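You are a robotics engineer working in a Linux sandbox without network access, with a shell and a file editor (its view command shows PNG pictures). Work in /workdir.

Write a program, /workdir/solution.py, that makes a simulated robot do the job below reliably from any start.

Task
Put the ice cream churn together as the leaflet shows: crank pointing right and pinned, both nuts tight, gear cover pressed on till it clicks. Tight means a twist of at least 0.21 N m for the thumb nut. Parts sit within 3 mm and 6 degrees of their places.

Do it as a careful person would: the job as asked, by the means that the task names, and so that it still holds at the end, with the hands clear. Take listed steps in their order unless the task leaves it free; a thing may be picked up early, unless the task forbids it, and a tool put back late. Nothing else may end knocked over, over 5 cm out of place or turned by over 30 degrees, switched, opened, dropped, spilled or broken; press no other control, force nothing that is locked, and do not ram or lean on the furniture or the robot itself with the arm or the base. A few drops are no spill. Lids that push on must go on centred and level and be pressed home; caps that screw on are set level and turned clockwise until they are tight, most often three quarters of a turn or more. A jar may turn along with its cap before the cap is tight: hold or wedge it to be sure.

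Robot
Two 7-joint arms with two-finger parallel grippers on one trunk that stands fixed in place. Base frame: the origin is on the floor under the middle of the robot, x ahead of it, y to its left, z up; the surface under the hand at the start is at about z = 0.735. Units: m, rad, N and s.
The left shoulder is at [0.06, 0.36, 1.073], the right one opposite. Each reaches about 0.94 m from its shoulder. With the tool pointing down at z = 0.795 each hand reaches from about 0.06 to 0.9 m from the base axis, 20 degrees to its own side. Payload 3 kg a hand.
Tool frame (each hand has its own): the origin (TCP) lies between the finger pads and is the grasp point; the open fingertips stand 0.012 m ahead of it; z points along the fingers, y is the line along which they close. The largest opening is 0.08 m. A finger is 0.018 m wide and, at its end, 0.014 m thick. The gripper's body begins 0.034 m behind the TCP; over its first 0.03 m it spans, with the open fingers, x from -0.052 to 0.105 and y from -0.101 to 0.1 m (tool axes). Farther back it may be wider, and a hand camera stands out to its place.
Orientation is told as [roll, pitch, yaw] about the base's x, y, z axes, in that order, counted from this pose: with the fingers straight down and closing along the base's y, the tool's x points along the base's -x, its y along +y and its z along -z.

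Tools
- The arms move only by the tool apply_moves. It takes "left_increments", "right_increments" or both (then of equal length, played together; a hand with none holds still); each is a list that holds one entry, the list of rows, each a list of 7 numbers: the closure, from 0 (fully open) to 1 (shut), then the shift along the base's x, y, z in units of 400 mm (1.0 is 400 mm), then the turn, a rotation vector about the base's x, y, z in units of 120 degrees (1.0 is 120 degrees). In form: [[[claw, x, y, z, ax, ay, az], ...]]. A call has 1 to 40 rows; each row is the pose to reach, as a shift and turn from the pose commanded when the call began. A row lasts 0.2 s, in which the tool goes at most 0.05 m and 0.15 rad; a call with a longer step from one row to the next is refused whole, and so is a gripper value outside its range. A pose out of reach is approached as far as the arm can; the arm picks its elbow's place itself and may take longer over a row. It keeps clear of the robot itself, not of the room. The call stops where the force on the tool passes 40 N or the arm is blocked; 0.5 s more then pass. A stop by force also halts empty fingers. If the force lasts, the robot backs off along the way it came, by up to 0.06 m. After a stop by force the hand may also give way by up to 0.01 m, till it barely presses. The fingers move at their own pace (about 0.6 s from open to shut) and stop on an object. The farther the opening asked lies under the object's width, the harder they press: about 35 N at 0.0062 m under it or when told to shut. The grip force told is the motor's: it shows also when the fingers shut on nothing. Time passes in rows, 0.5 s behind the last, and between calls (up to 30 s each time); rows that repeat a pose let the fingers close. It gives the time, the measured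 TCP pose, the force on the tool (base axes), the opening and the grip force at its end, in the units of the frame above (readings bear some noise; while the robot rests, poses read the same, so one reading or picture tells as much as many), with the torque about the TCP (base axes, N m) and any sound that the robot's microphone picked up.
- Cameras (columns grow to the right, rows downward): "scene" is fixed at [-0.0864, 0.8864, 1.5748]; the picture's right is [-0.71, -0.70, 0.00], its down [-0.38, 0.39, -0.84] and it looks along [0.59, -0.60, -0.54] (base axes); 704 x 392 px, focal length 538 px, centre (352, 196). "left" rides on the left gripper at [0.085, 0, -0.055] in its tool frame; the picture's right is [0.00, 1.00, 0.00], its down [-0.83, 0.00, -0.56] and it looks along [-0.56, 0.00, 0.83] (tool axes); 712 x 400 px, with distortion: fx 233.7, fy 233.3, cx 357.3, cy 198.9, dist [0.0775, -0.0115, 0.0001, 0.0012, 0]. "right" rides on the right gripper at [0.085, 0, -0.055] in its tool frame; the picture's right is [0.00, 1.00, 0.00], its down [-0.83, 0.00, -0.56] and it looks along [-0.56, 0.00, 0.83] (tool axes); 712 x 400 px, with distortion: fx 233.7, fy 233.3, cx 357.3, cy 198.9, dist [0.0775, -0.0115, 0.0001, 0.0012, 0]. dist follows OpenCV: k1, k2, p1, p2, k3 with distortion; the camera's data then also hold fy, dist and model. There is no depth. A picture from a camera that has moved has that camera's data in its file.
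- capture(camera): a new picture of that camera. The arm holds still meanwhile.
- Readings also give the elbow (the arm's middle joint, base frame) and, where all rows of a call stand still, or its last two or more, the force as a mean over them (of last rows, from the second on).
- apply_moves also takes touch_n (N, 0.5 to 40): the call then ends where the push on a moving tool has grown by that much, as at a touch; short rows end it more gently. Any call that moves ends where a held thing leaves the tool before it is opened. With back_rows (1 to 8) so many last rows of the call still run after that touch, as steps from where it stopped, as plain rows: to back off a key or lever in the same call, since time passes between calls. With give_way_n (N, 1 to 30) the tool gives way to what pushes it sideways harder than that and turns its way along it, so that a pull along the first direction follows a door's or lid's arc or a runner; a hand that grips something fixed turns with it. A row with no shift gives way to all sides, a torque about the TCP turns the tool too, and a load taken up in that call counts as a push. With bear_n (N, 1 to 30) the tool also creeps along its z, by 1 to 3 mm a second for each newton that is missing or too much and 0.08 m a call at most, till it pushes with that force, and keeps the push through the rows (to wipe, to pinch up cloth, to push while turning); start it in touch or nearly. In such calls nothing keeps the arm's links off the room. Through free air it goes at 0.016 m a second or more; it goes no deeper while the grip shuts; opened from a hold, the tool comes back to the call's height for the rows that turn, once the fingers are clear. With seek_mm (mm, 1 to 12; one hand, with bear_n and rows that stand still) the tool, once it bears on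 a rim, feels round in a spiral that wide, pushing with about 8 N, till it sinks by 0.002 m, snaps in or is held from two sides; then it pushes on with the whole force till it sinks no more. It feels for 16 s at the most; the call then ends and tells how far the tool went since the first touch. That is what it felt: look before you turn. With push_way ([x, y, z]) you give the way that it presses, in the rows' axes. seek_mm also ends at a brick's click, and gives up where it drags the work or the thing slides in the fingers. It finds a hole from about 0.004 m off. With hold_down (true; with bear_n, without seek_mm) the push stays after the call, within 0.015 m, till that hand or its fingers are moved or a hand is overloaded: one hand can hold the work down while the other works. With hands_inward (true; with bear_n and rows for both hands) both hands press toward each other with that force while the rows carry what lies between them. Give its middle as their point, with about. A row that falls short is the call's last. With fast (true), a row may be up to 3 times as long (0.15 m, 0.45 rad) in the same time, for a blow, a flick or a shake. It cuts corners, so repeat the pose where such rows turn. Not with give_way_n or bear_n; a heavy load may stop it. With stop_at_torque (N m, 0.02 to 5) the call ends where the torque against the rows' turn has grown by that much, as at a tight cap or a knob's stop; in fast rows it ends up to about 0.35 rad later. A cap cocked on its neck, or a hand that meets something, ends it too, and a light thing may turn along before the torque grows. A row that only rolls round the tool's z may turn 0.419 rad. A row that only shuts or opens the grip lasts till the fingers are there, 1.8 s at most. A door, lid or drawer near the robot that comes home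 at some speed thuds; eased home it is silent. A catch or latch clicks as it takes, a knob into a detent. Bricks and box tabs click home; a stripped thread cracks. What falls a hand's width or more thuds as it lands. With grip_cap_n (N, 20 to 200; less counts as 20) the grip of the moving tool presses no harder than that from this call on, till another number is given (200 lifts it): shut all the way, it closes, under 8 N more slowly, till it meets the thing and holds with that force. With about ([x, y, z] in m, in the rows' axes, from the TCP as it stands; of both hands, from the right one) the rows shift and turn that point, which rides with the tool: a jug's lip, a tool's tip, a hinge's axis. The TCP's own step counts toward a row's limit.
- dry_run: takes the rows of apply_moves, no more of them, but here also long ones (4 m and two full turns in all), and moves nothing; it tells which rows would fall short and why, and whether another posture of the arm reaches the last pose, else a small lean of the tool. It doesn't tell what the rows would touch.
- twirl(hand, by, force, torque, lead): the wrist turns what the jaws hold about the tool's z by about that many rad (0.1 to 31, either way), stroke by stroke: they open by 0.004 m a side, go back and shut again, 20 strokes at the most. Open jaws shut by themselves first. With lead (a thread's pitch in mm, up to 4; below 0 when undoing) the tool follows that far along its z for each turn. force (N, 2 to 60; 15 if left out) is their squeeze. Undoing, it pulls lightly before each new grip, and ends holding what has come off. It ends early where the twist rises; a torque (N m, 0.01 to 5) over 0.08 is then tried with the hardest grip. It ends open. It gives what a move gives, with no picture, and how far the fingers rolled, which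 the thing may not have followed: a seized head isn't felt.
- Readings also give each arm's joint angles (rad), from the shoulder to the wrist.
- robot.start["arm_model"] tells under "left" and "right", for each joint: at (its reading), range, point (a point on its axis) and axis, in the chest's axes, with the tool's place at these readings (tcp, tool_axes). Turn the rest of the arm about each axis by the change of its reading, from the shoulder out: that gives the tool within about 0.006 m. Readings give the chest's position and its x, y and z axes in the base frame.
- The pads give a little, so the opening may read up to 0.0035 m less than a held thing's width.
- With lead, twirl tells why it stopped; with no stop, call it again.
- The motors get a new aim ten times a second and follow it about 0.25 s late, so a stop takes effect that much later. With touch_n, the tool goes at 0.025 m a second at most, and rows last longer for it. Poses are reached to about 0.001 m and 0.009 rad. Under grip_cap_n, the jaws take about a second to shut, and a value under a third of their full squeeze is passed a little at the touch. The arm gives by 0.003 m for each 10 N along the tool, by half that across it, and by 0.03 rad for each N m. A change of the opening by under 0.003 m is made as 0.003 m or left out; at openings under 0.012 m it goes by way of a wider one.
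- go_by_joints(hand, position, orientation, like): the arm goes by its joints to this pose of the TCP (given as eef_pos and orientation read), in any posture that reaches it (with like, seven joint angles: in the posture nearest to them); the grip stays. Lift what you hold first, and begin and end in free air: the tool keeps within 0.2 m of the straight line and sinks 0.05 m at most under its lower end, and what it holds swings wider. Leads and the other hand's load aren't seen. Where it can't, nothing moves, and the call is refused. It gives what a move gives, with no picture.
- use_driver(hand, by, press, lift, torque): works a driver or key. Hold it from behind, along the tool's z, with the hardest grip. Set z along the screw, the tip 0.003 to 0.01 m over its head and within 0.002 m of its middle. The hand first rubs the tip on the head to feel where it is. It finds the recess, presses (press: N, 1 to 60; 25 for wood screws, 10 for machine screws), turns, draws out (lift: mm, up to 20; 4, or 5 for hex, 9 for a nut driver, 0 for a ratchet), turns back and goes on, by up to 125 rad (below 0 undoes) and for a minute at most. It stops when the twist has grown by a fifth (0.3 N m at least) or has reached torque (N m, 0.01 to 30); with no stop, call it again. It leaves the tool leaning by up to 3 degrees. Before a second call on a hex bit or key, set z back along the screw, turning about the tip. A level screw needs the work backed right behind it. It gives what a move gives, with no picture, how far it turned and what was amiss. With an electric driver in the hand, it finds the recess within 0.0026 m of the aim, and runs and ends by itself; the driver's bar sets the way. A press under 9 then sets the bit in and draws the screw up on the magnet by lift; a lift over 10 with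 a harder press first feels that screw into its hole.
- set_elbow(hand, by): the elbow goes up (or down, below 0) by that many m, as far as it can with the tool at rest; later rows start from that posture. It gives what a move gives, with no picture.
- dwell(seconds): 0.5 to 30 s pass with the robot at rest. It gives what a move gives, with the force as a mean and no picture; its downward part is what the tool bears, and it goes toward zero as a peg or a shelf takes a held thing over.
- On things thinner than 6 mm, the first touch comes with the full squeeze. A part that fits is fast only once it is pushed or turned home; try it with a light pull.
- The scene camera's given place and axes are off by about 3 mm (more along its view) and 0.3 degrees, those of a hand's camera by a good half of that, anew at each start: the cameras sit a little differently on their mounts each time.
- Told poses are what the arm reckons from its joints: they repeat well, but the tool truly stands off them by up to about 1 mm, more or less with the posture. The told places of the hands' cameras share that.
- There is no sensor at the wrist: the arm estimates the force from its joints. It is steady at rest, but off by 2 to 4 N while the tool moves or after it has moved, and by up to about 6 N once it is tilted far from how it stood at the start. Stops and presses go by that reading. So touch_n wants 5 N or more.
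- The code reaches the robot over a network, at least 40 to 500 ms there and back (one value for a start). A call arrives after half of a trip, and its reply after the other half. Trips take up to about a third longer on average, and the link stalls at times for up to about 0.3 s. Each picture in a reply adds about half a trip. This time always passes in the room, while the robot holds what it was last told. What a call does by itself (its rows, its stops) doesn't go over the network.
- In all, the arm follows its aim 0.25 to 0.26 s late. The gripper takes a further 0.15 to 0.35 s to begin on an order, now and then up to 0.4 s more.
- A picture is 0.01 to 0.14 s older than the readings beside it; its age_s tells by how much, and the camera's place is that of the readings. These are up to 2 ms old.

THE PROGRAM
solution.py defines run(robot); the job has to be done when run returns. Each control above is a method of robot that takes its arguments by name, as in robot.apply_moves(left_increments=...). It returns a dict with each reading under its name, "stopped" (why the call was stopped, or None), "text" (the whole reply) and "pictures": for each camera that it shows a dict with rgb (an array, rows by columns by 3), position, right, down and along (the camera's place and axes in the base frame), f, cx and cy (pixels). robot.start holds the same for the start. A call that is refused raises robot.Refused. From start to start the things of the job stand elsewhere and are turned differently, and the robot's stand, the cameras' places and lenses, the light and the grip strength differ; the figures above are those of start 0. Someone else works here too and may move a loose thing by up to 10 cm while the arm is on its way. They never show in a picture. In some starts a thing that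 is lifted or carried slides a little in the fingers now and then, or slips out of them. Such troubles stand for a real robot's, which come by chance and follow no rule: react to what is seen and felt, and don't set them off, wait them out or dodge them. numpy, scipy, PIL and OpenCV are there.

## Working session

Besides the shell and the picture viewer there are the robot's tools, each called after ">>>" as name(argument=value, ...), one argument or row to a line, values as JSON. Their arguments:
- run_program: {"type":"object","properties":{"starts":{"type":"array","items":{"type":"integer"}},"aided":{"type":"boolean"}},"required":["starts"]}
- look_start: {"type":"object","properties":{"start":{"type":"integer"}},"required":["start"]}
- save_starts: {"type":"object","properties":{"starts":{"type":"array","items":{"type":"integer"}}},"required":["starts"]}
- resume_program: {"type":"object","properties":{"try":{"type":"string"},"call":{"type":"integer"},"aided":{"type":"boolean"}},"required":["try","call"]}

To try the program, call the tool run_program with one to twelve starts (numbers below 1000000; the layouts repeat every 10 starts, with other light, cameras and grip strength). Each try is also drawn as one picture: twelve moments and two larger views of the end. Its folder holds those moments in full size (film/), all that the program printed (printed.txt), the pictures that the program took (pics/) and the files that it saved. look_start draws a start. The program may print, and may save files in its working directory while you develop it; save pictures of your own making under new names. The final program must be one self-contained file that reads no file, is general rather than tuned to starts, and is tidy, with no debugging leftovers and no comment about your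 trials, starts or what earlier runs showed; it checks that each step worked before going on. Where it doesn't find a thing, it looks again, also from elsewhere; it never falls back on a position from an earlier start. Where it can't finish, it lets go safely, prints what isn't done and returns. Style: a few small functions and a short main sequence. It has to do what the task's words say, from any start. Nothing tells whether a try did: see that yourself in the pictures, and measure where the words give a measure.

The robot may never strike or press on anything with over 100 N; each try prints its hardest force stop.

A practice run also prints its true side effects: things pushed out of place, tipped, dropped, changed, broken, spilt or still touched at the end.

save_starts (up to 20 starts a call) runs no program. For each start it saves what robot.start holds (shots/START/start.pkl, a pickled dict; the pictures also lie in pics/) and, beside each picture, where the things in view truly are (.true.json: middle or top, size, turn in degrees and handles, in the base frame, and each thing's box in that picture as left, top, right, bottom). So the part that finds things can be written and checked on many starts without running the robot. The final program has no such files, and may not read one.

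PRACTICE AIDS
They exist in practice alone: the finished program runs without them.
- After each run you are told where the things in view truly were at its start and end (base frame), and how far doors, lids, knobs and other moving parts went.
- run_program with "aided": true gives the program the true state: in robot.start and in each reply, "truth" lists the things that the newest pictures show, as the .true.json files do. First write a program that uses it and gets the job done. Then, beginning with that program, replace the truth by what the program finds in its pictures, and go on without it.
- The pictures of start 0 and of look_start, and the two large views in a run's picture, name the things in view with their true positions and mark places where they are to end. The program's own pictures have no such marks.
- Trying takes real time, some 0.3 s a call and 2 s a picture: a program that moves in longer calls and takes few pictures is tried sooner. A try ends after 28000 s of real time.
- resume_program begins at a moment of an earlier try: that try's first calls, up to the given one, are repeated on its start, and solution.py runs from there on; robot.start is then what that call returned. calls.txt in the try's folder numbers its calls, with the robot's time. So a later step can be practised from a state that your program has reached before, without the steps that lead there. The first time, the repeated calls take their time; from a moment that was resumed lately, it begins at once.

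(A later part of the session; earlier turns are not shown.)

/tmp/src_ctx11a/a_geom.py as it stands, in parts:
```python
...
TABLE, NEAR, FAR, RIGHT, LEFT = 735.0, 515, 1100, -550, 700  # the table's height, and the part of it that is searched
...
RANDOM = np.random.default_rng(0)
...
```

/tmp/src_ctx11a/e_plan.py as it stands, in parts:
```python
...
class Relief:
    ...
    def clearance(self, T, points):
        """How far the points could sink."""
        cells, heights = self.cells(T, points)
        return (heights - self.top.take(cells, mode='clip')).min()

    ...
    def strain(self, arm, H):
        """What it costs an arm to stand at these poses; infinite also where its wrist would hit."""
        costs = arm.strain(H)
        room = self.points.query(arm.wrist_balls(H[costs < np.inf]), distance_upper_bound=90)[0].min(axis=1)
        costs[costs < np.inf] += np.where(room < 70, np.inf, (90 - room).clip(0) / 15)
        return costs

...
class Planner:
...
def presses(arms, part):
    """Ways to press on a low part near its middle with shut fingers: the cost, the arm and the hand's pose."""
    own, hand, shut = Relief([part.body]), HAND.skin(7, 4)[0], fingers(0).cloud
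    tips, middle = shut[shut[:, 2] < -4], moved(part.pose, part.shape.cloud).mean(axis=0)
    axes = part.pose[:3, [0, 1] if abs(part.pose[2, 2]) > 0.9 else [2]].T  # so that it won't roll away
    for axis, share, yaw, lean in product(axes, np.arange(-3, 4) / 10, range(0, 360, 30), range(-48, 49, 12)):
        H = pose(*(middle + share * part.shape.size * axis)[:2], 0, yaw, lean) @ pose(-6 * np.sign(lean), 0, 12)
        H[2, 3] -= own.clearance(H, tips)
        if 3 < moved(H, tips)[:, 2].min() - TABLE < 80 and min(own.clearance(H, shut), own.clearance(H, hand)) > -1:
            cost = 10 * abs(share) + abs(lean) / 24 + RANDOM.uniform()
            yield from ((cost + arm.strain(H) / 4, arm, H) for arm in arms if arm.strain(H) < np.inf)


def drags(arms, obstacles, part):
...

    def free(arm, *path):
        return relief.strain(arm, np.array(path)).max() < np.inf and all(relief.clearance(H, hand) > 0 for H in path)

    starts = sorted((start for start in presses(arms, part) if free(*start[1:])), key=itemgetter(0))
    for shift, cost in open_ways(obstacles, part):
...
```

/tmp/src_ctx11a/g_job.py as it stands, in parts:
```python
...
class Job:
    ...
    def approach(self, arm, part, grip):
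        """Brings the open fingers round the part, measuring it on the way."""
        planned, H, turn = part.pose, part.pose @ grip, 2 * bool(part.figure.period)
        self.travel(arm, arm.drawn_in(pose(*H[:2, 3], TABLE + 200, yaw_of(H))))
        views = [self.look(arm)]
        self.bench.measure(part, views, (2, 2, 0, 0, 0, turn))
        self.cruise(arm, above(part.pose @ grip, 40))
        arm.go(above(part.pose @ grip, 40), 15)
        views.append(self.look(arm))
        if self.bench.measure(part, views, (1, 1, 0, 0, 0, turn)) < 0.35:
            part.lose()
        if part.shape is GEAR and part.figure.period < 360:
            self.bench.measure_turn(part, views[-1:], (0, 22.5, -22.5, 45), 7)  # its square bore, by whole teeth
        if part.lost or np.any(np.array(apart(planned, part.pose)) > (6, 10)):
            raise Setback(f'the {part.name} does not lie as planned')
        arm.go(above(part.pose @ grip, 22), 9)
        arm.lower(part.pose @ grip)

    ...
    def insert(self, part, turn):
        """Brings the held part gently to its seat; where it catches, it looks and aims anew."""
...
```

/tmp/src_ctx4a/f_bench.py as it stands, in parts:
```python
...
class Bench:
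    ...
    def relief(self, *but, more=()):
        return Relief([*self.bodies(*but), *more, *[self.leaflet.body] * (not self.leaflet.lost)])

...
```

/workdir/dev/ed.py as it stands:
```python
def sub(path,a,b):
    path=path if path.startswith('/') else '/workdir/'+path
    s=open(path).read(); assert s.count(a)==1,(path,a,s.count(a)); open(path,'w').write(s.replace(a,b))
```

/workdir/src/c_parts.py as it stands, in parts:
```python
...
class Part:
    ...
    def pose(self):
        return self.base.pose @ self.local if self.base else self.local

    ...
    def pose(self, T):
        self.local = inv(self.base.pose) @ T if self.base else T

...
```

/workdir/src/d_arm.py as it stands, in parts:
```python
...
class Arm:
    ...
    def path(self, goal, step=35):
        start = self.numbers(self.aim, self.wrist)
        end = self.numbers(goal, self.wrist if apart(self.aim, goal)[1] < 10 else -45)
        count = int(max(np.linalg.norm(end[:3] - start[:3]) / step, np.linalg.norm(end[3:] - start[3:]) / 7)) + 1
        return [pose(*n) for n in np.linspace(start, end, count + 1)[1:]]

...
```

```bash
cd /workdir; cat src/b_see.py
```

```text
# ---------------------------------------------------------------- pictures

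# Red over green, blue over green and green, as logarithms and relative to the table; then their spreads.
COLOURS = {
    'table': ((0.00, 0.00, -0.15), (0.04, 0.04, 0.6)), 'paper': ((0.19, 0.14, 0.2), (0.05, 0.05, 0.3)),
    'cream': ((0.14, 0.10, -0.1), (0.05, 0.05, 0.5)), 'white': ((0.15, 0.19, 0.1), (0.05, 0.05, 0.4)),
    'steel': ((0.14, 0.17, -0.5), (0.06, 0.06, 0.6)), 'black': ((0.16, 0.19, -0.95), (0.06, 0.06, 0.42)),
    'red': ((1.05, 0.10, -0.8), (0.25, 0.12, 0.8)), 'brown': ((0.45, -0.05, -0.7), (0.12, 0.10, 0.6)),
    'wood': ((0.50, -0.32, -0.7), (0.13, 0.17, 0.7)), 'brass': ((0.30, -0.42, -0.2), (0.10, 0.25, 0.6)),
    'blue': ((-0.40, 0.43, -0.3), (0.12, 0.09, 0.7))}


def tints(rgb):
    red, green, blue = np.moveaxis(np.log(rgb + 8), -1, 0)
    return np.stack([red - green, blue - green, green], -1)


class View:
    """A picture with its camera's pose; `fix` corrects the camera's seat on the hand, `green` is the table's tint."""

    def __init__(self, picture, fix=pose(), green=0, screens=()):
        self.image, self.green = picture['rgb'].astype(np.float32), green
        u, _, vt = np.linalg.svd(np.array([picture['right'], picture['down'], picture['along']]).T)
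        told = pose(*1000 * np.array(picture['position']))
        told[:3, :3] = u @ vt
        self.pose, self.screens = told @ fix, list(screens)
        self.eye = self.pose[:3, 3]
        self.focal = np.array([picture['f'], picture.get('fy', picture['f'])])
        self.centre = np.array([picture['cx'], picture['cy']]) - 0.5
        self.dist = picture.get('dist', np.zeros(5))

    def project(self, points):
        q = (points - self.eye) @ self.pose[:3, :3]
        x, y = (np.clip(q[..., i] / np.maximum(q[..., 2], 1), -1.7, 1.7) for i in (0, 1))
        k1, k2, p1, p2, k3 = self.dist
        r2 = x * x + y * y
        gain = 1 + r2 * (k1 + r2 * (k2 + r2 * k3))
        return self.centre + self.focal * np.stack([x * gain + 2 * p1 * x * y + p2 * (r2 + 2 * x * x),
                                                    y * gain + 2 * p2 * x * y + p1 * (r2 + 2 * y * y)], -1)

    def inside(self, uv, margin=4):
        return ((uv > margin) & (uv < np.array(self.image.shape[1::-1]) - 1 - margin)).all(axis=-1)

    def sees(self, points, things):
        """Which of the points are in the picture, and behind none of the (shape, pose) pairs."""
        seen = self.inside(self.project(points))
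        for shape, T in [*self.screens, *things]:
            eye, p = moved(inv(T), self.eye), moved(inv(T), points)
            middle, way = (shape.low + shape.high) / 2, unit(p - eye)
            near = np.linalg.norm(np.cross(middle - eye, way), axis=1) < np.linalg.norm(shape.high - middle)
            if (seen & near).any():
                seen[seen & near] = ~shape.hides(p[seen & near], eye)
        return seen

    def pixels(self, points):
        """Rows and columns; what is outside the picture lands on its border."""
        uv = self.project(points).round().astype(int)
        return uv[..., 1].clip(0, self.image.shape[0] - 1), uv[..., 0].clip(0, self.image.shape[1] - 1)

    @cached_property
    def likeness(self):
        """For each of the colours, how like it each pixel is, from 0 to 1."""
        seen = tints(cv2.GaussianBlur(self.image, (0, 0), 0.7)) - self.green
        glare = self.image > 249
        pale = glare[..., 1] & ~glare[..., 0]  # too green for the camera to show
        seen[pale] += seen[pale, :2].min(axis=1, keepdims=True).clip(0, 0.15) * [-1, -1, 1]
        misfit = np.array([(((seen - mean) / spread) ** 2).sum(axis=-1) for mean, spread in COLOURS.values()], np.float32)
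        misfit /= 2.8 ** glare.sum(axis=-1)
        likeness = np.exp(0.5 * (misfit.min(axis=0).clip(0, 10) - misfit))
        likeness[1] = cv2.morphologyEx(likeness[1], cv2.MORPH_CLOSE, np.ones((41, 41)))  # paper, with what is printed on it
        return np.concatenate([likeness, np.maximum(likeness[3:4], likeness[4:5])])  # a mirror looks white or like steel

    def open_pixels(self, things):
        """The pixels that show none of the (shape, pose) pairs."""
        covered = np.ones(self.image.shape[:2], np.uint8)
        covered[1:-1, 1:-1] = 0
        for shape, T in [*self.screens, *things]:
            for solid in shape.solids:
                rim = moved(T @ solid.at, np.vstack(solid.edges(8, UP))[:, :3])
                if ((rim - self.eye) @ self.pose[:3, 2] > 30).any():
                    cv2.fillConvexPoly(covered, cv2.convexHull(self.project(rim).round().astype(np.int32)), 1)
        return cv2.dilate(covered, np.ones((5, 5))) == 0

    def depths(self, things):
        """For each pixel, how far off the nearest of the (shape, pose) pairs is."""
        points = np.vstack([moved(T, shape.cloud) for shape, T in [*self.screens, *things]])
        found = np.full(self.image.shape[:2], 1e4, np.float32)
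        np.minimum.at(found, self.pixels(points), np.linalg.norm(points - self.eye, axis=1))
        found[[0, -1]] = found[:, [0, -1]] = 0
        return cv2.erode(found, np.ones((5, 5)))

    def steps(self, uv, normal, reach):
        """The clearest steps of colour along each normal: their offsets in pixels and weights from 0 to 1."""
        s = np.arange(-reach - 2, reach + 2.1, 0.5)
        along = normal[:, None, ::-1] * [1, -1]
        grids = [(uv[:, None] + s[:, None] * normal[:, None] + t * along).astype(np.float32) for t in (-1.2, 0, 1.2)]
        colour = sum(cv2.remap(self.image, g, None, cv2.INTER_LINEAR, borderMode=cv2.BORDER_REPLICATE) for g in grids) / 3
        slope = 2 * np.linalg.norm(gaussian_filter1d(colour, 1.2, axis=1, order=1), axis=2)
        a, b, c = slope[:, :-2], slope[:, 1:-1], slope[:, 2:]
        contrast = b / (colour[:, 1:-1].mean(axis=2) + 40)
        weight = np.where((b > a) & (b >= c), contrast ** 2 / (contrast ** 2 + 0.06 ** 2), 0)
        offset = s[1:-1] + 0.25 * (a - c) / np.minimum(a - 2 * b + c, -1e-6)
        best = np.argsort(-weight, axis=1)[:, :2 + reach // 2]
        return np.take_along_axis(offset, best, 1).clip(-99, 99), np.take_along_axis(weight, best, 1)


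def nudge(change, frame):
    """The motion that shifts along and turns about the axes of `frame`."""
    step = pose(*change[:3])
    step[:3, :3] = Rotation.from_rotvec(change[3:], degrees=True).as_matrix()
    return frame @ step @ inv(frame)


def measure(view, points, ways, frame, reach):
    """Steps near the projected edges, and how a nudge would move each edge along its normal."""
    uv = view.project(points)
    along = view.project(points + 0.1 * ways) - uv
    normal = unit(along)[:, ::-1] * [1, -1]
    slopes = [((view.project(moved(nudge(e, frame), points)) - uv) * normal).sum(axis=1) / 0.01
              for e in 0.01 * np.eye(6)]
    return (*view.steps(uv, normal, reach), np.stack(slopes, 1))


def match(offset, weight, shift, sigma):
    """For each edge point, the fit of the step that suits a shift best, and its offset."""
    fits = weight * np.exp(-0.5 * ((offset - shift[..., None]) / sigma) ** 2)
    best = fits.argmax(axis=-1)[..., None]
    return np.take_along_axis(fits, best, -1)[..., 0], np.take_along_axis(offset + 0 * fits, best, -1)[..., 0]


def visible_edges(view, things, others, centre, within):
    """The things' edge points within a distance of `centre` that the view shows, and their directions."""
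    points, ways = [], []
    for shape, T in things:
        p, w = shape.edges(moved(inv(T), view.eye))
        points.append(moved(T, p))
        ways.append(w @ T[:3, :3].T)
    points, ways = np.vstack(points), np.vstack(ways)
    keep = np.linalg.norm(points - centre, axis=1) < within
    keep &= np.linalg.norm(np.cross(ways, unit(points - view.eye)), axis=1) > 0.25
    keep[keep] = view.sees(points[keep], [*things, *others])
    return points[keep], ways[keep]


def fit(things, views, frame, spread, others=(), within=999):
    """Fits the edges of (shape, pose) pairs to the views, within `spread` along and about the axes of `frame`.

    Returns the motion that does so, and the share of the edges that the pictures then bear out.
    """
    spread, total, motion, quality = np.array(spread, float), np.zeros(6), pose(), 0.0
    for wide in (True, False):
        placed, found = [(shape, motion @ T) for shape, T in things], []
        for view in views:
            points, ways = visible_edges(view, placed, others, frame[:3, 3], within)
            if len(points) > 5:
                found.append(measure(view, points, ways, frame, 16 if wide else 4))
        if not found:
            return motion, 0.0
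        offset, weight, slopes = (np.concatenate(x) for x in zip(*found))
        slopes, starts = slopes * spread, [np.zeros(6)]
        if wide:
            tries = RANDOM.normal(size=(1200, 6)) * np.linspace(0, 1.3, 1200)[:, None]
            few = slice(None, None, 1 + len(offset) // 250)
            scores = match(offset[few], weight[few], tries @ slopes[few].T, 1.6)[0].sum(axis=1)
            starts = tries[np.argsort(-scores)[:8]] * (spread > 0)
        quality = -1
        for start in starts:
            for sigma in (2, 2, 1.5, 1.5, 1.2, 1, 1, 0.8, 0.8, 0.8) if wide else (1,) * 3 + (0.8,) * 8:
                fits, target = match(offset, weight, slopes @ start, sigma)
                start = np.linalg.solve(slopes.T * fits @ slopes + 4 * np.eye(6), slopes.T * fits @ target - 4 * total)
            if fits.mean() > quality:
                quality, change = fits.mean(), start
        motion, total = nudge(change * spread, frame) @ motion, total + change
    return motion, quality


def colour_numbers(names):
    return np.array([[*COLOURS, 'mirror'].index(name) for name in names])


def climb(tries, score, scale, keep, low=-np.inf, high=np.inf, periods=1e4):
    """Varies the best rows that are unlike each other, ever less; gives so many of them, the best first."""
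    for wobble in (0.25, 0.18, 0.12, 0.08, 0.05, 0.03, 0):
        tries = tries.clip(low, high)
        tries, best = tries[np.argsort(-score(tries))], []
        while len(tries) and len(best) < keep + 100 * wobble:
            best.append(tries[0])
            tries = tries[np.linalg.norm(wrap(tries - tries[0], periods) / scale, axis=1) > 0.5]
        tries = np.vstack([best, *(best + wobble * scale * RANDOM.normal(size=(24, *np.shape(best))))])
    return np.array(best)


def likely_poses(shape, near, views, others):
    """Poses near a given one, at any tilt, in which a shape would cover the most of its colours in the views."""
    skin, normals = shape.skin(max(1.5, shape.size / 200))
    pick, frame = RANDOM.choice(len(skin), 150), near @ pose(*shape.middle)
    colours, depths = colour_numbers(shape.colours(skin[pick])), [view.depths(others) for view in views]

    def score(changes):
        turns, total = Rotation.from_rotvec(-changes[:, 3:], degrees=True).as_matrix() @ near[:3, :3].T, 0
        points, facing = moved(frame, changes[:, None, :3]) + (skin[pick] - shape.middle) @ turns, normals[pick] @ turns
        for view, depth in zip(views, depths):
            pixels, far = view.pixels(points), np.linalg.norm(view.eye - points, axis=-1)
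            areas = (facing * (view.eye - points)).sum(axis=-1).clip(0) / far ** 3 * (far < depth[pixels] + 3)
            total += (areas * (view.likeness[(colours, *pixels)] - 0.5)).sum(axis=1)
        return total

    tries = RANDOM.normal(size=(8000, 6)) * np.repeat([40, 3000 / shape.size], 3) * np.linspace(0.2, 1.2, 8000)[:, None]
    return [nudge(change, frame) @ near for change in climb(tries, score, np.repeat([shape.size / 4, 35], 3), 20)]


def spin(yaws):
    return Rotation.from_rotvec(yaws[:, None] * UP, degrees=True)


@cache
class Figure:
    """A shape as it lies on the table, tipped by two angles: points on it, and a ring of points round it."""
    ways = np.array([pose(yaw=a, pitch=b)[:3, 2] for b in (8, 22, 36, 50, 65) for a in range(0, 360, 30)])

    def __init__(self, shape, period, pitch, roll):
        rng, tip = np.random.default_rng(0), pose(pitch=pitch, roll=roll)
        skin, normals = shape.skin(max(1.5, shape.size / 200))
        self.period, self.rest = period if pitch % 180 == 0 else 360, shape.resting(pitch, roll)
        points, normals, names = moved(self.rest, skin), moved(tip, normals), shape.colours(skin)
        self.radius = np.ptp(points[:, :2], axis=0).max() / 2

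        ring = rng.uniform(points.min(axis=0) - 9, points.max(axis=0) + 9, (20000, 3)) * [1, 1, 0]
        footprint = cKDTree(points[:, :2])
        gap, nearest = footprint.query(ring[:, :2], distance_upper_bound=9)
        keep = np.flatnonzero(np.abs(gap - 4 - self.radius / 60) < 1.2)[:60]
        self.ring, self.outward = ring[keep], unit((ring[keep] - points[nearest[keep]]) * [1, 1, 0])
        beside = [points[i, 2] for i in footprint.query_ball_point(self.ring[:, :2], gap[keep] + 3)]
        self.ring[:, 2], self.rise = [z.min() for z in beside], np.outer([np.ptp(z) for z in beside], UP)

        telling = np.where(names == 'mirror', normals[:, 2] > 0.6, normals[:, 2] > -0.9)
        colours = colour_numbers(names)
        odds = telling * (1 + 2 * normals[:, 2].clip(0)) / np.sqrt(np.bincount(colours, telling)[colours] + 1)
        pick = rng.choice(len(points), 200, p=odds / odds.sum())
        self.points, self.colours, self.main = points[pick], colours[pick], np.bincount(colours, telling).argmax()
        shown = np.array([(normals[pick] @ way).clip(0) * ~shape.hides(skin[pick], 1e3 * way @ tip[:3, :3]) for way in self.ways])
        shown /= 1 + 2 * normals[pick, 2].clip(0)
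        self.shares = shown / (shown.sum(axis=1, keepdims=True) + 0.02 * shown.sum(axis=1).max())

    def at(self, place):
        return pose(*place[:2], TABLE, place[2]) @ self.rest

    def place(self, T):
        T = T @ inv(self.rest)
        return np.array([*T[:2, 3], yaw_of(T)])

    def score(self, places, views, masks):
        """For rows of x, y and yaw: how well the open pixels suit the figure (1 at best), and how many views of it they make."""
        turns, origins = spin(places[:, 2]), np.c_[places[:, :2], np.full(len(places), TABLE)]
        points, ring = (origins[:, None] + p @ turns.inv().as_matrix() for p in (self.points, self.ring))
        sums = np.zeros((4, len(places)))
        for view, (mask, ring_mask) in zip(views, masks):
            eye = turns.inv().apply(view.eye - origins)
            behind = ((eye[:, None] - self.ring) * self.outward).sum(axis=-1, keepdims=True) < 0
            on, off = view.pixels(points), view.pixels(ring + behind * self.rise)
            shown = self.shares[((eye - self.points.mean(axis=0)) @ self.ways.T).argmax(axis=1)] * mask[on]
            clear = ring_mask[off] / len(self.ring)
            alike = view.likeness[(self.colours, *on)] - (self.colours == 0)  # to look like the table speaks for nothing
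            bare = view.likeness[0][off] - view.likeness[self.main][off]
            terms = shown * alike, shown * (self.colours > 0), clear * bare, clear
            sums += np.array([t.sum(axis=1) for t in terms]) * (400 / np.linalg.norm(eye, axis=1).clip(400)) ** 2
        alike, shown, bare, clear = sums
        return alike / (shown + 0.2) + 0.5 * (bare / (clear + 0.2) - 1), shown

    def search(self, views, masks, low, high):
        """The likeliest places between two rows of x, y and yaw, the best first."""
        points = self.points[self.colours == self.main]
        spots = np.mgrid[low[0]:high[0]:4, low[1]:high[1]:4, 0:1].reshape(3, -1).T + (TABLE + points[:, 2].mean()) * UP
        seen = [(mask[view.pixels(spots)], view.likeness[self.main][view.pixels(spots)]) for view, (_, mask) in zip(views, masks)]
        odds = (sum(shown * alike for shown, alike in seen) / sum((shown for shown, _ in seen), 0.5)) ** 3 + 1e-9
        yaws = RANDOM.uniform(low[2], high[2], 3000)
        tries = RANDOM.choice(spots, 3000, p=odds / odds.sum()) - spin(yaws).apply(RANDOM.choice(points, 3000))
        scale, periods = np.array([self.radius, self.radius, 57]), np.array([1e4, 1e4, self.period or 1])
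        return climb(np.c_[tries[:, :2], yaws], lambda rows: self.score(rows, views, masks)[0], scale, 8, low, high, periods)
```

```bash
cd /workdir; cat src/a_geom.py src/c_parts.py
```

```text
"""Puts the ice cream churn together in the order of its leaflet. Units: mm, degrees and N."""
from contextlib import suppress
from dataclasses import dataclass
from functools import cache, cached_property
from itertools import product
from operator import itemgetter

import cv2
import numpy as np
from scipy.ndimage import gaussian_filter1d
from scipy.spatial import cKDTree
from scipy.spatial.transform import Rotation

TABLE, NEAR, FAR, RIGHT, LEFT = 735.0, 515, 1100, -550, 700  # the table's height, and the part of it that is searched
UP = np.array([0.0, 0.0, 1.0])
RANDOM = np.random.default_rng(0)


# ---------------------------------------------------------------- geometry

def pose(x=0.0, y=0.0, z=0.0, yaw=0.0, pitch=0.0, roll=0.0):
    T = np.eye(4)
    T[:3, :3] = Rotation.from_euler('xyz', [roll, pitch, yaw], degrees=True).as_matrix()
    T[:3, 3] = x, y, z
    return T


def inv(T):
    return np.linalg.inv(T)


def moved(T, points):
    return np.asarray(points, float) @ T[:3, :3].T + T[:3, 3]


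def unit(v):
    return v / (np.linalg.norm(v, axis=-1, keepdims=True) + 1e-12)


def wrap(angle, period=360):
    return (angle + period / 2) % period - period / 2


def yaw_of(T):
    return np.degrees(np.arctan2(-T[..., 0, 1], T[..., 1, 1]))


def lean_of(T):
    return np.degrees(np.arccos(T[..., 2, 2].clip(-1, 1)))


def apart(A, B):
    """The distance and the angle between two poses."""
    return np.linalg.norm(A[:3, 3] - B[:3, 3]), np.degrees(Rotation.from_matrix(A[:3, :3].T @ B[:3, :3]).magnitude())


def line(a, b, step):
    """Points on a segment, each with its direction."""
    a, b = np.array(a, float), np.array(b, float)
    n = max(1, round(np.linalg.norm(b - a) / step))
    return np.c_[a + np.outer((np.arange(n) + 0.5) / n, b - a), np.tile(unit(b - a), (n, 1))]


class Box:
    def __init__(self, colour, x, y, z, at=pose()):
        self.colour, self.at = colour, at
        self.low, self.high = np.array([x, y, z], float).T

    def distance(self, p):
        return np.maximum(self.low - p, p - self.high).max(axis=-1)

    def edges(self, step, eye):
        corners = [np.where([i & 1, i & 2, i & 4], self.high, self.low) for i in range(8)]
        return [line(corners[i], corners[i | bit], step) for i in range(8) for bit in (1, 2, 4) if not i & bit]


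class Tube:
    """A tube round z, or its sector within `arc` degrees of x. Two outer radii make it a cone."""

    def __init__(self, colour, inner, outer, z, at=pose(), arc=180):
        self.colour, self.at, self.arc, self.z = colour, at, np.radians(arc), z
        self.inner, self.outer = inner, np.ones(2) * outer
        self.slope = (self.outer[1] - self.outer[0]) / (z[1] - z[0])
        r = self.outer.max()
        self.low, self.high = np.array([-r, -r, z[0]]), np.array([r, r, z[1]])

    def distance(self, p):
        r, up = np.hypot(p[..., 0], p[..., 1]), p[..., 2] - self.z[0]
        d = np.maximum((r - self.outer[0] - self.slope * up) / np.hypot(1, self.slope),
                       np.maximum(-up, p[..., 2] - self.z[1]))
        if self.inner:
            d = np.maximum(d, self.inner - r)
        if self.arc < np.pi:
            d = np.maximum(d, np.abs(p[..., 1]) * np.cos(self.arc) - p[..., 0] * np.sin(self.arc))
        return d

    def edges(self, step, eye):
        def at(r, a, z):
            return np.stack([r * np.cos(a), r * np.sin(a), z + 0 * a], -1)
        found, ends = [], [-self.arc, self.arc] if self.arc < np.pi else []
        for radii in [self.outer, [self.inner] * 2] if self.inner else [self.outer]:
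            n = max(12, round(2 * self.arc * max(radii) / step))
            a = self.arc * (2 * (np.arange(n) + 0.5) / n - 1)
            found += [np.c_[at(r, a, z), at(1, a + np.pi / 2, 0)] for r, z in zip(radii, self.z)]
            found += [line(at(radii[0], a, self.z[0]), at(radii[1], a, self.z[1]), step) for a in ends]
        found += [line(at(self.inner, a, z), at(r, a, z), step) for a in ends for r, z in zip(self.outer, self.z)]
        grazing = (self.outer[0] + self.slope * (eye[2] - self.z[0])) / (np.hypot(eye[0], eye[1]) + 1e-9)
        for side in (-1, 1) if abs(grazing) < 1 else ():
            a = np.arctan2(eye[1], eye[0]) + side * np.arccos(grazing)
            if np.cos(a) >= np.cos(self.arc):
                outline = line(at(self.outer[0], a, self.z[0]), at(self.outer[1], a, self.z[1]), step)
                found.append(outline * [1, 1, 1, 2, 2, 2])
        return found


class Shape:
    """A union of solids, less those without a colour."""

    def __init__(self, *solids):
        self.solids = [s for s in solids if s.colour]
        self.holes = [s for s in solids if not s.colour]
        corners = np.vstack([moved(s.at, [np.where([i & 1, i & 2, i & 4], s.high, s.low) for i in range(8)])
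                             for s in self.solids])
        self.low, self.high = corners.min(axis=0), corners.max(axis=0)
        self.size = np.linalg.norm(self.high - self.low)
        self.step = np.clip(self.size / 70, 1.2, 3.0)

    @staticmethod
    def distances(solids, p):
        return [s.distance((p - s.at[:3, 3]) @ s.at[:3, :3]) for s in solids]

    def distance(self, p):
        d = np.min(self.distances(self.solids, p), axis=0)
        return np.maximum(d, -np.min(self.distances(self.holes, p), axis=0)) if self.holes else d

    def meets(self, p):
        p = p[((p > self.low - 1) & (p < self.high + 1)).all(axis=1)]
        return len(p) > 0 and self.distance(p).min() < 0.5

    def colours(self, p):
        return np.array([s.colour for s in self.solids])[np.argmin(self.distances(self.solids, p), axis=0)]

    def edges(self, eye):
        """Points and directions of the creases, and of the outlines as seen from `eye`."""
        points, ways = [], []
        for s in self.solids + self.holes:
            e = np.vstack(s.edges(self.step, moved(inv(s.at), eye)))
            points.append(moved(s.at, e[:, :3]))
            ways.append(e[:, 3:] @ s.at[:3, :3].T)
        points, ways = np.vstack(points), np.vstack(ways)
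        outline, ways = np.linalg.norm(ways, axis=1) > 1.5, unit(ways)
        u = unit(np.cross(ways, [0.31, 0.17, 0.93]))
        a = np.arange(16)[:, None, None] * np.pi / 8
        filled = (self.distance(points + 0.6 * (u * np.cos(a) + np.cross(ways, u) * np.sin(a))) < 0).sum(axis=0)
        keep = (filled > 1) & (filled < 15) & (outline | (np.abs(filled - 8) > 1))
        return points[keep], ways[keep]

    def hides(self, points, eye):
        way, t = unit(eye - points), np.full(len(points), 0.7)
        hidden, live = np.zeros(len(points), bool), np.arange(len(points))
        end = np.linalg.norm(eye - points, axis=1)
        for _ in range(45):
            d = self.distance(points[live] + way[live] * t[live, None])
            hidden[live] = d < -0.15
            t[live] += np.maximum(d, 0.8)
            live = live[~hidden[live] & (t[live] < end[live])]
            if not len(live):
                break
        return hidden

    @cache
    def skin(self, step, margin=0.0):
        """Points on the surface, or `margin` off it, and their normals."""
        axes = [np.arange(a - margin - step / 3, b + margin + step, step) for a, b in zip(self.low, self.high)]
        p = np.stack(np.meshgrid(*axes), -1).reshape(-1, 3)
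        p = p[np.abs(self.distance(p) - margin) < 0.7 * step]
        for _ in range(3):
            normal = unit(np.stack([self.distance(p + e) - self.distance(p - e) for e in 0.05 * np.eye(3)], -1))
            p = p - normal * (self.distance(p) - margin)[:, None]
        keep = np.abs(self.distance(p) - margin) < 0.1
        return p[keep], normal[keep]

    @cached_property
    def cloud(self):
        return self.skin(max(1.5, self.size / 200))[0]

    @cached_property
    def middle(self):
        return (self.cloud.min(axis=0) + self.cloud.max(axis=0)) / 2

    def resting(self, pitch, roll):
        """Its pose when it is tipped by these angles and lies on the origin."""
        tip = pose(pitch=pitch, roll=roll)
        points = moved(tip, self.cloud)
        low, high = points.min(axis=0), points.max(axis=0)
        return pose(*-(low + high)[:2] / 2, -low[2]) @ tip


# ---------------------------------------------------------------- parts
# A part's axes are those of the finished churn: x away from the robot, y to the left.

TUB = Shape(
    Tube('wood', 78.2, 85.7, (0, 117)), Tube('wood', 0, 78.3, (0, 14)), Tube('mirror', 41.6, 44.3, (0, 26)),
    *[Box('mirror', (45.4, 79), (-1.5, 1.5), (0, 83), pose(yaw=a)) for a in (61, 119, -61, -119)],
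    *[Box('red', (-25.7, 25.7), (81.3, 109), (120, 128), pose(yaw=a)) for a in (0, 180)],
    *[Tube('mirror', 0, 4, (127.9, 148.3), pose(y=y)) for y in (-97, 97)])
CAN = Shape(
    Tube('mirror', 37, 37.7, (0, 98)), Tube('steel', 35.6, 37.1, (0.9, 98)), Tube('steel', 0, 35.7, (0.9, 3)),
    Tube('mirror', 19.9, 37.1, (0, 1)), Tube('table', 0, 20, (0, 1)))  # when it lies, its bottom mirrors the table
DASHER = Shape(
    Tube('mirror', 0, 4.8, (0, 111)), Box('mirror', (-3.5, 3.5), (-3.5, 3.5), (110.9, 126)),
    *[Box('cream', (-33.5, 33.5), (-2.2, 2.2), z, pose(yaw=a)) for a in (0, 90) for z in ((0, 8), (36, 43), (68, 75))],
    *[Box('cream', (26, 33.5), (-2.2, 2.2), (0, 75), pose(yaw=a)) for a in (0, 90, 180, 270)])
LID = Shape(Tube('white', 5.9, 41.5, (0, 10.7)), Tube('white', 5.9, 12.9, (10.6, 22)))
PACK = Shape(Tube('blue', 47.6, 74, (0, 90.5), pose(-61), arc=55), Tube('white', 0, 11.3, (90.4, 109.5)))
FRAME = Shape(
    Box('red', (-16, 16), (-84.1, 84.1), (0, 8)), Box('red', (-69, 46.5), (-10.6, 10.6), (0, 19)),
    *[Box('red', (-26, 26), (84, 110.8), (0, 8), pose(yaw=a)) for a in (0, 180)],
    Tube('red', 0, 22.8, (0, 20.5)), Tube(None, 0, 18.8, (8, 20.6)),
    Box('steel', (-106, -68.9), (-6, 6), (7, 19)), Tube(None, 0, 2.7, (6.9, 19.1), pose(-96.3)),
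    *[Tube(None, 0, r, (-0.1, 8.1), pose(y=y)) for y, r in ((97, 4.5), (-97, 4.5), (0, 5.8))])
NUT = Shape(Tube('brass', 4.5, 13, (5, 18)), Tube('brass', 4.5, 8, (0, 5.1)))
GEAR = Shape(
    Tube('brass', 0, 15, (0, 7.7)), Tube('brass', 0, 9, (7.6, 26)), Box(None, (-3.9, 3.9), (-3.9, 3.9), (-0.1, 26.1)),
    *[Box('brass', (-17.5, 17.5), (-1, 1), (0, 7.7), pose(yaw=22.5 * i + 3)) for i in range(8)])
COVER = Shape(
    Tube('black', 0, 18.4, (0, 4.1)), Tube('black', 0, 22.6, (4, 23)), Tube('black', 0, (22.6, 21.2), (23, 24.5)),
    Tube(None, 0, 15.2, (-0.1, 19)))
CRANK = Shape(
    Tube('red', 0, 12.4, (-16, 0), pose(pitch=90)), Box(None, (-16.1, 0.1), (-6.5, 6.5), (-6.5, 6.5)),
    Box('red', (-12.5, -4.5), (-70, -10), (-6.5, 6.5)),
    *[Tube('brown', 0, r, x, pose(y=-70, pitch=90))
      for r, x in ((12, (-60, -25)), ((12, 8.6), (-25, -14.5)), (8.6, (-14.5, -2)))])
PIN = Shape(Tube('mirror', 0, (0.8, 2), (0, 4.5)), Tube('mirror', 0, 2, (4.4, 20.4)), Tube('brass', 0, 7, (20.3, 35.8)))
HOLDER = Shape(Tube('brown', 0, 17, (0, 4)), Tube('brown', 0, 10.8, (3.9, 19.6)))
LEAFLET = Shape(Box('paper', (0, 2), (-210, 210), (0, 297), pose(pitch=27)))
HAND = Shape(
    Box('hand', (-22, 22), (-102, 102), (34, 110)), Box('hand', (-32, 32), (-102, 102), (55, 110)),
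    Box('hand', (-112, -72), (-16, 16), (44, 86)), Box('hand', (-85, -20), (-10, 10), (65, 100)),
    Box('hand', (30, 54), (-18, 18), (44, 83)), Tube('hand', 0, 48, (110, 200)), Box('hand', (-40, 40), (-90, 90), (110, 170)))


@cache
def fingers(opening):
    return Shape(*[Box('hand', (-wide, wide), (opening / 2, opening / 2 + thick), z, pose(yaw=a)) for a in (0, 180)
                   for wide, thick, z in ((9.5, 14, (-12, 0)), (11, 17, (0, 12)), (11, 23, (12, 24)), (11, 29, (24, 40)))])


class PadOutlines:
    """The edges of the open pads that stand out best in the hand's camera."""
    low, high = np.zeros(3), np.ones(3)
    corners = np.array([[-6.05, 43.26, -11.94], [-7.21, 50.39, -11.09], [-9.46, 49.04, 4.66], [8.91, 48.39, 5.28],
                        [10.13, 43.12, 4.5]])

    def edges(self, eye):
        e = np.vstack([line(0.9 * a + 0.1 * b, 0.1 * a + 0.9 * b, 0.7)
                       for c in (self.corners, self.corners * [1, -1, 1]) for a, b in zip(c, c[1:])])
        return e[:, :3], e[:, 3:]

    def hides(self, points, eye):
        return np.zeros(len(points), bool)


UPRIGHT, SIDE, OVER = (0, 0), (90, 0), (180, 0)  # ways to lie on the table, as pitch and roll


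@dataclass(eq=False)
class Part:
    name: str
    shape: Shape
    period: int = 360         # the turn after which it is the same again; 0 for round parts
    parent: 'Part' = None     # what it goes onto
    seat: np.ndarray = None   # where it comes to rest there
    entry: tuple = ()         # the shift from that place to where it stands free
    catch: float = 0          # once it is this near to its seat, nothing can hold it up
    pinches: tuple = ()       # where it can be held: a pose with y from pad to pad, the width there, and a cost
    rests: tuple = (UPRIGHT,)  # the ways in which it can lie
    sway: tuple = ()          # one of these ways, and a tilt from which it drops into it
    sag: float = 0            # the roll at which it hangs on its seat
    base: object = None       # the part or the arm that carries it
    local: np.ndarray = None  # its pose there, or in the room
    figure: Figure = None     # how it lies on the table
    lost: bool = True
    tumbled: bool = False     # whether it may lie in another way than it did
    balked: tuple = ()        # the hand's poses in which it failed to take it
    slides: int = 0           # how often it was slid along the table to make room

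    @property
    def pose(self):
        return self.base.pose @ self.local if self.base else self.local

    @pose.setter
    def pose(self, T):
        self.local = inv(self.base.pose) @ T if self.base else T

    @property
    def body(self):
        return self.shape, self.pose

    @property
    def middle(self):
        return moved(self.pose, self.shape.middle)

    @property
    def mounted(self):
        return isinstance(self.base, Part)

    @property
    def perched(self):
        return moved(self.pose, self.shape.cloud)[:, 2].min() > TABLE + 10

    @property
    def droop(self):
        """How far below the TCP it would hang if it swung between the pads that hold it."""
        return np.linalg.norm(moved(self.local, self.shape.cloud)[:, ::2], axis=1).max()

    def target(self, off=0.0):
        """Its seat in the room, or a pose so far out along the way to it."""
        return self.parent.pose @ self.seat @ pose(*off * unit(np.array(self.entry)))

    def short(self):
        """How far it still is from its seat along that way."""
        return (inv(self.target()) @ self.pose)[:3, 3] @ unit(np.array(self.entry))

    def hand_to(self, base):
        T, self.base = self.pose, base
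        self.pose = T

    def lose(self):
        self.hand_to(None)
        self.lost = self.tumbled = True

    def settle(self):
        """Takes the part to rest on its seat, but for the play that it has there."""
        off = pose() if self.lost else inv(self.target()) @ self.pose
        self.base, self.lost = self.parent, False
        self.local = self.seat @ pose(*off[:2, 3], 0, wrap(yaw_of(off), self.period) if self.period else 0, 0, self.sag)

    def turns(self):
        return np.array([pose(yaw=a) for a in range(0, 360, self.period or 15)])


def across(z, width, yaws=(0,), cost=0.0, x=0.0, y=0.0):
    return [(pose(x, y, z, yaw), width, cost) for yaw in yaws]


def churn():
    """The parts in the order of the leaflet."""
    any_way, all_round = (UPRIGHT, SIDE, OVER), range(0, 180, 15)
    tub = Part('tub', TUB, 180)
    can = Part('can', CAN, 0, tub, pose(z=14), (0, 0, 104), 8,
               across(85, 76) + across(50, 76, cost=2) + across(13, 76, cost=6), (UPRIGHT, SIDE))
    dasher = Part('dasher', DASHER, 90, can, pose(z=4), (0, 0, 96), 20,
                  across(117, 9) + across(99, 10, all_round[1:6], 2) + across(30, 50, [45], 8, 15, 15),
                  (UPRIGHT, (-45, 90), (0, 90)))
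    lid = Part('lid', LID, 0, can, pose(z=91), (0, 0, 41), 4.5, across(16, 26))
    packs = [Part('pack', PACK, 360, tub, pose(yaw=a) @ pose(61, 0, 14), (0, 0, 104), 9, across(101, 22.5, all_round),
                  (UPRIGHT, SIDE, (-90, 0))) for a in (0, 180)]
    frame = Part('frame', FRAME, 360, tub, pose(z=128), (0, 0, 21), 0.9,
                 across(11, 21, x=-37) + across(11, 21, cost=2, x=-58) + across(13, 12, cost=8, x=-82)
                 + across(11, 32, [90], 8, y=42) + across(11, 32, [90], 8, y=-42))
    nuts = [Part('nut', NUT, 0, frame, pose(0, y, 15.5), (0, 0, 6), 3, across(12, 27) + across(8, 27, cost=2),
                 (*any_way, (45, 0)), (SIDE, 18)) for y in (97, -97)]
    gear = Part('gear', GEAR, 90, frame, pose(z=8), (0, 0, 13), 5,
                across(18.5, 17.5, all_round[:6]) + across(4, 35, cost=4), (UPRIGHT, (115, 0), OVER), (UPRIGHT, 43))
    cover = Part('cover', COVER, 0, frame, pose(z=16.5), (0, 0, 18), 7, across(15, 45) + across(10, 45, cost=2),
                 any_way, (SIDE, 12))
    crank = Part('crank', CRANK, 360, frame, pose(-70, 0, 13), (-39, 0, 0), 4,
                 across(0, 9, [90], 0, -8.5, -27) + across(0, 24, [0], 2, -50, -70), any_way, sag=4)
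    pin = Part('pin', PIN, 0, frame, pose(-96.3, 0, -0.5), (0, 0, 21), 10, across(28.5, 14), (SIDE, OVER), (SIDE, 24))
    return [tub, can, dasher, lid, *packs, frame, *nuts, gear, cover, crank, pin]
```

```bash
cd /workdir; cp -r src /tmp/src_ctx12a; cat dev/ed.py; awk 'length>125{print FILENAME":"FNR": "length}' src/*.py
python3 - <<'EOF'
import sys; sys.path.insert(0,'dev')
from ed import sub
sub('src/g_job.py', "(1, 1, 0, 0, 0, turn)) < 0.35:", "(1, 1, 0, 0, 0, turn)) < 0.28:")
sub('src/e_plan.py', "range(0, 360, 30), range(-48, 49, 12)):", "range(0, 360, 30), range(-36, 37, 12)):")
sub('src/e_plan.py', "cost = 10 * abs(share) + abs(lean) / 24 + RANDOM.uniform()", "cost = 10 * abs(share) + (lean / 24) ** 2 + RANDOM.uniform()")
sub('src/e_plan.py', """    def free(arm, *path):
        return relief.strain(arm, np.array(path)).max() < np.inf and all(relief.clearance(H, hand) > 0 for H in path)
""", """    def free(arm, *path):
        sunk = [pose(z=max(-50, TABLE + 14 - H[2, 3])) @ H for H in path]  # should the finger slide off
        return relief.strain(arm, np.array([*path, *sunk])).max() < np.inf and all(relief.clearance(H, hand) > 0 for H in path)
""")
EOF
cat dev/ls2.py; ls runs/055_start90
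```

```text
def sub(path,a,b):
    path=path if path.startswith('/') else '/workdir/'+path
    s=open(path).read(); assert s.count(a)==1,(path,a,s.count(a)); open(path,'w').write(s.replace(a,b))
src/b_see.py:243: 130
src/b_see.py:255: 129
src/b_see.py:276: 130
src/c_parts.py:44: 127
src/e_plan.py:128: 130
src/e_plan.py:181: 131
src/e_plan.py:225: 126
src/g_job.py:205: 126
exec(open("/workdir/dev/mc.py").read().rsplit("if __name__",1)[0])
def state(path):
    job=fresh(40); B=job.bench
    n,i,ps,ar=pickle.load(open(path,'rb'))
    for p,(T,m,lost,tip,tu) in zip(B.parts+[B.leaflet,B.holder],ps): p.local,p.base,p.lost,p.figure,p.tumbled=T,p.parent if m else None,lost,tip and Figure(p.shape,p.period,*tip),tu
    return job,B.parts[i]
calls.txt
film
film.png
log.txt
pics
printed.txt
solution.py
state_0.pkl
state_10.pkl
state_108.pkl
state_120.pkl
state_129.pkl
state_148.pkl
state_169.pkl
state_188.pkl
state_209.pkl
state_22.pkl
state_228.pkl
state_261.pkl
state_280.pkl
state_303.pkl
state_31.pkl
state_322.pkl
state_343.pkl
state_362.pkl
state_383.pkl
state_402.pkl
state_422.pkl
state_441.pkl
state_460.pkl
state_47.pkl
state_479.pkl
state_69.pkl
state_84.pkl
views.pkl
```

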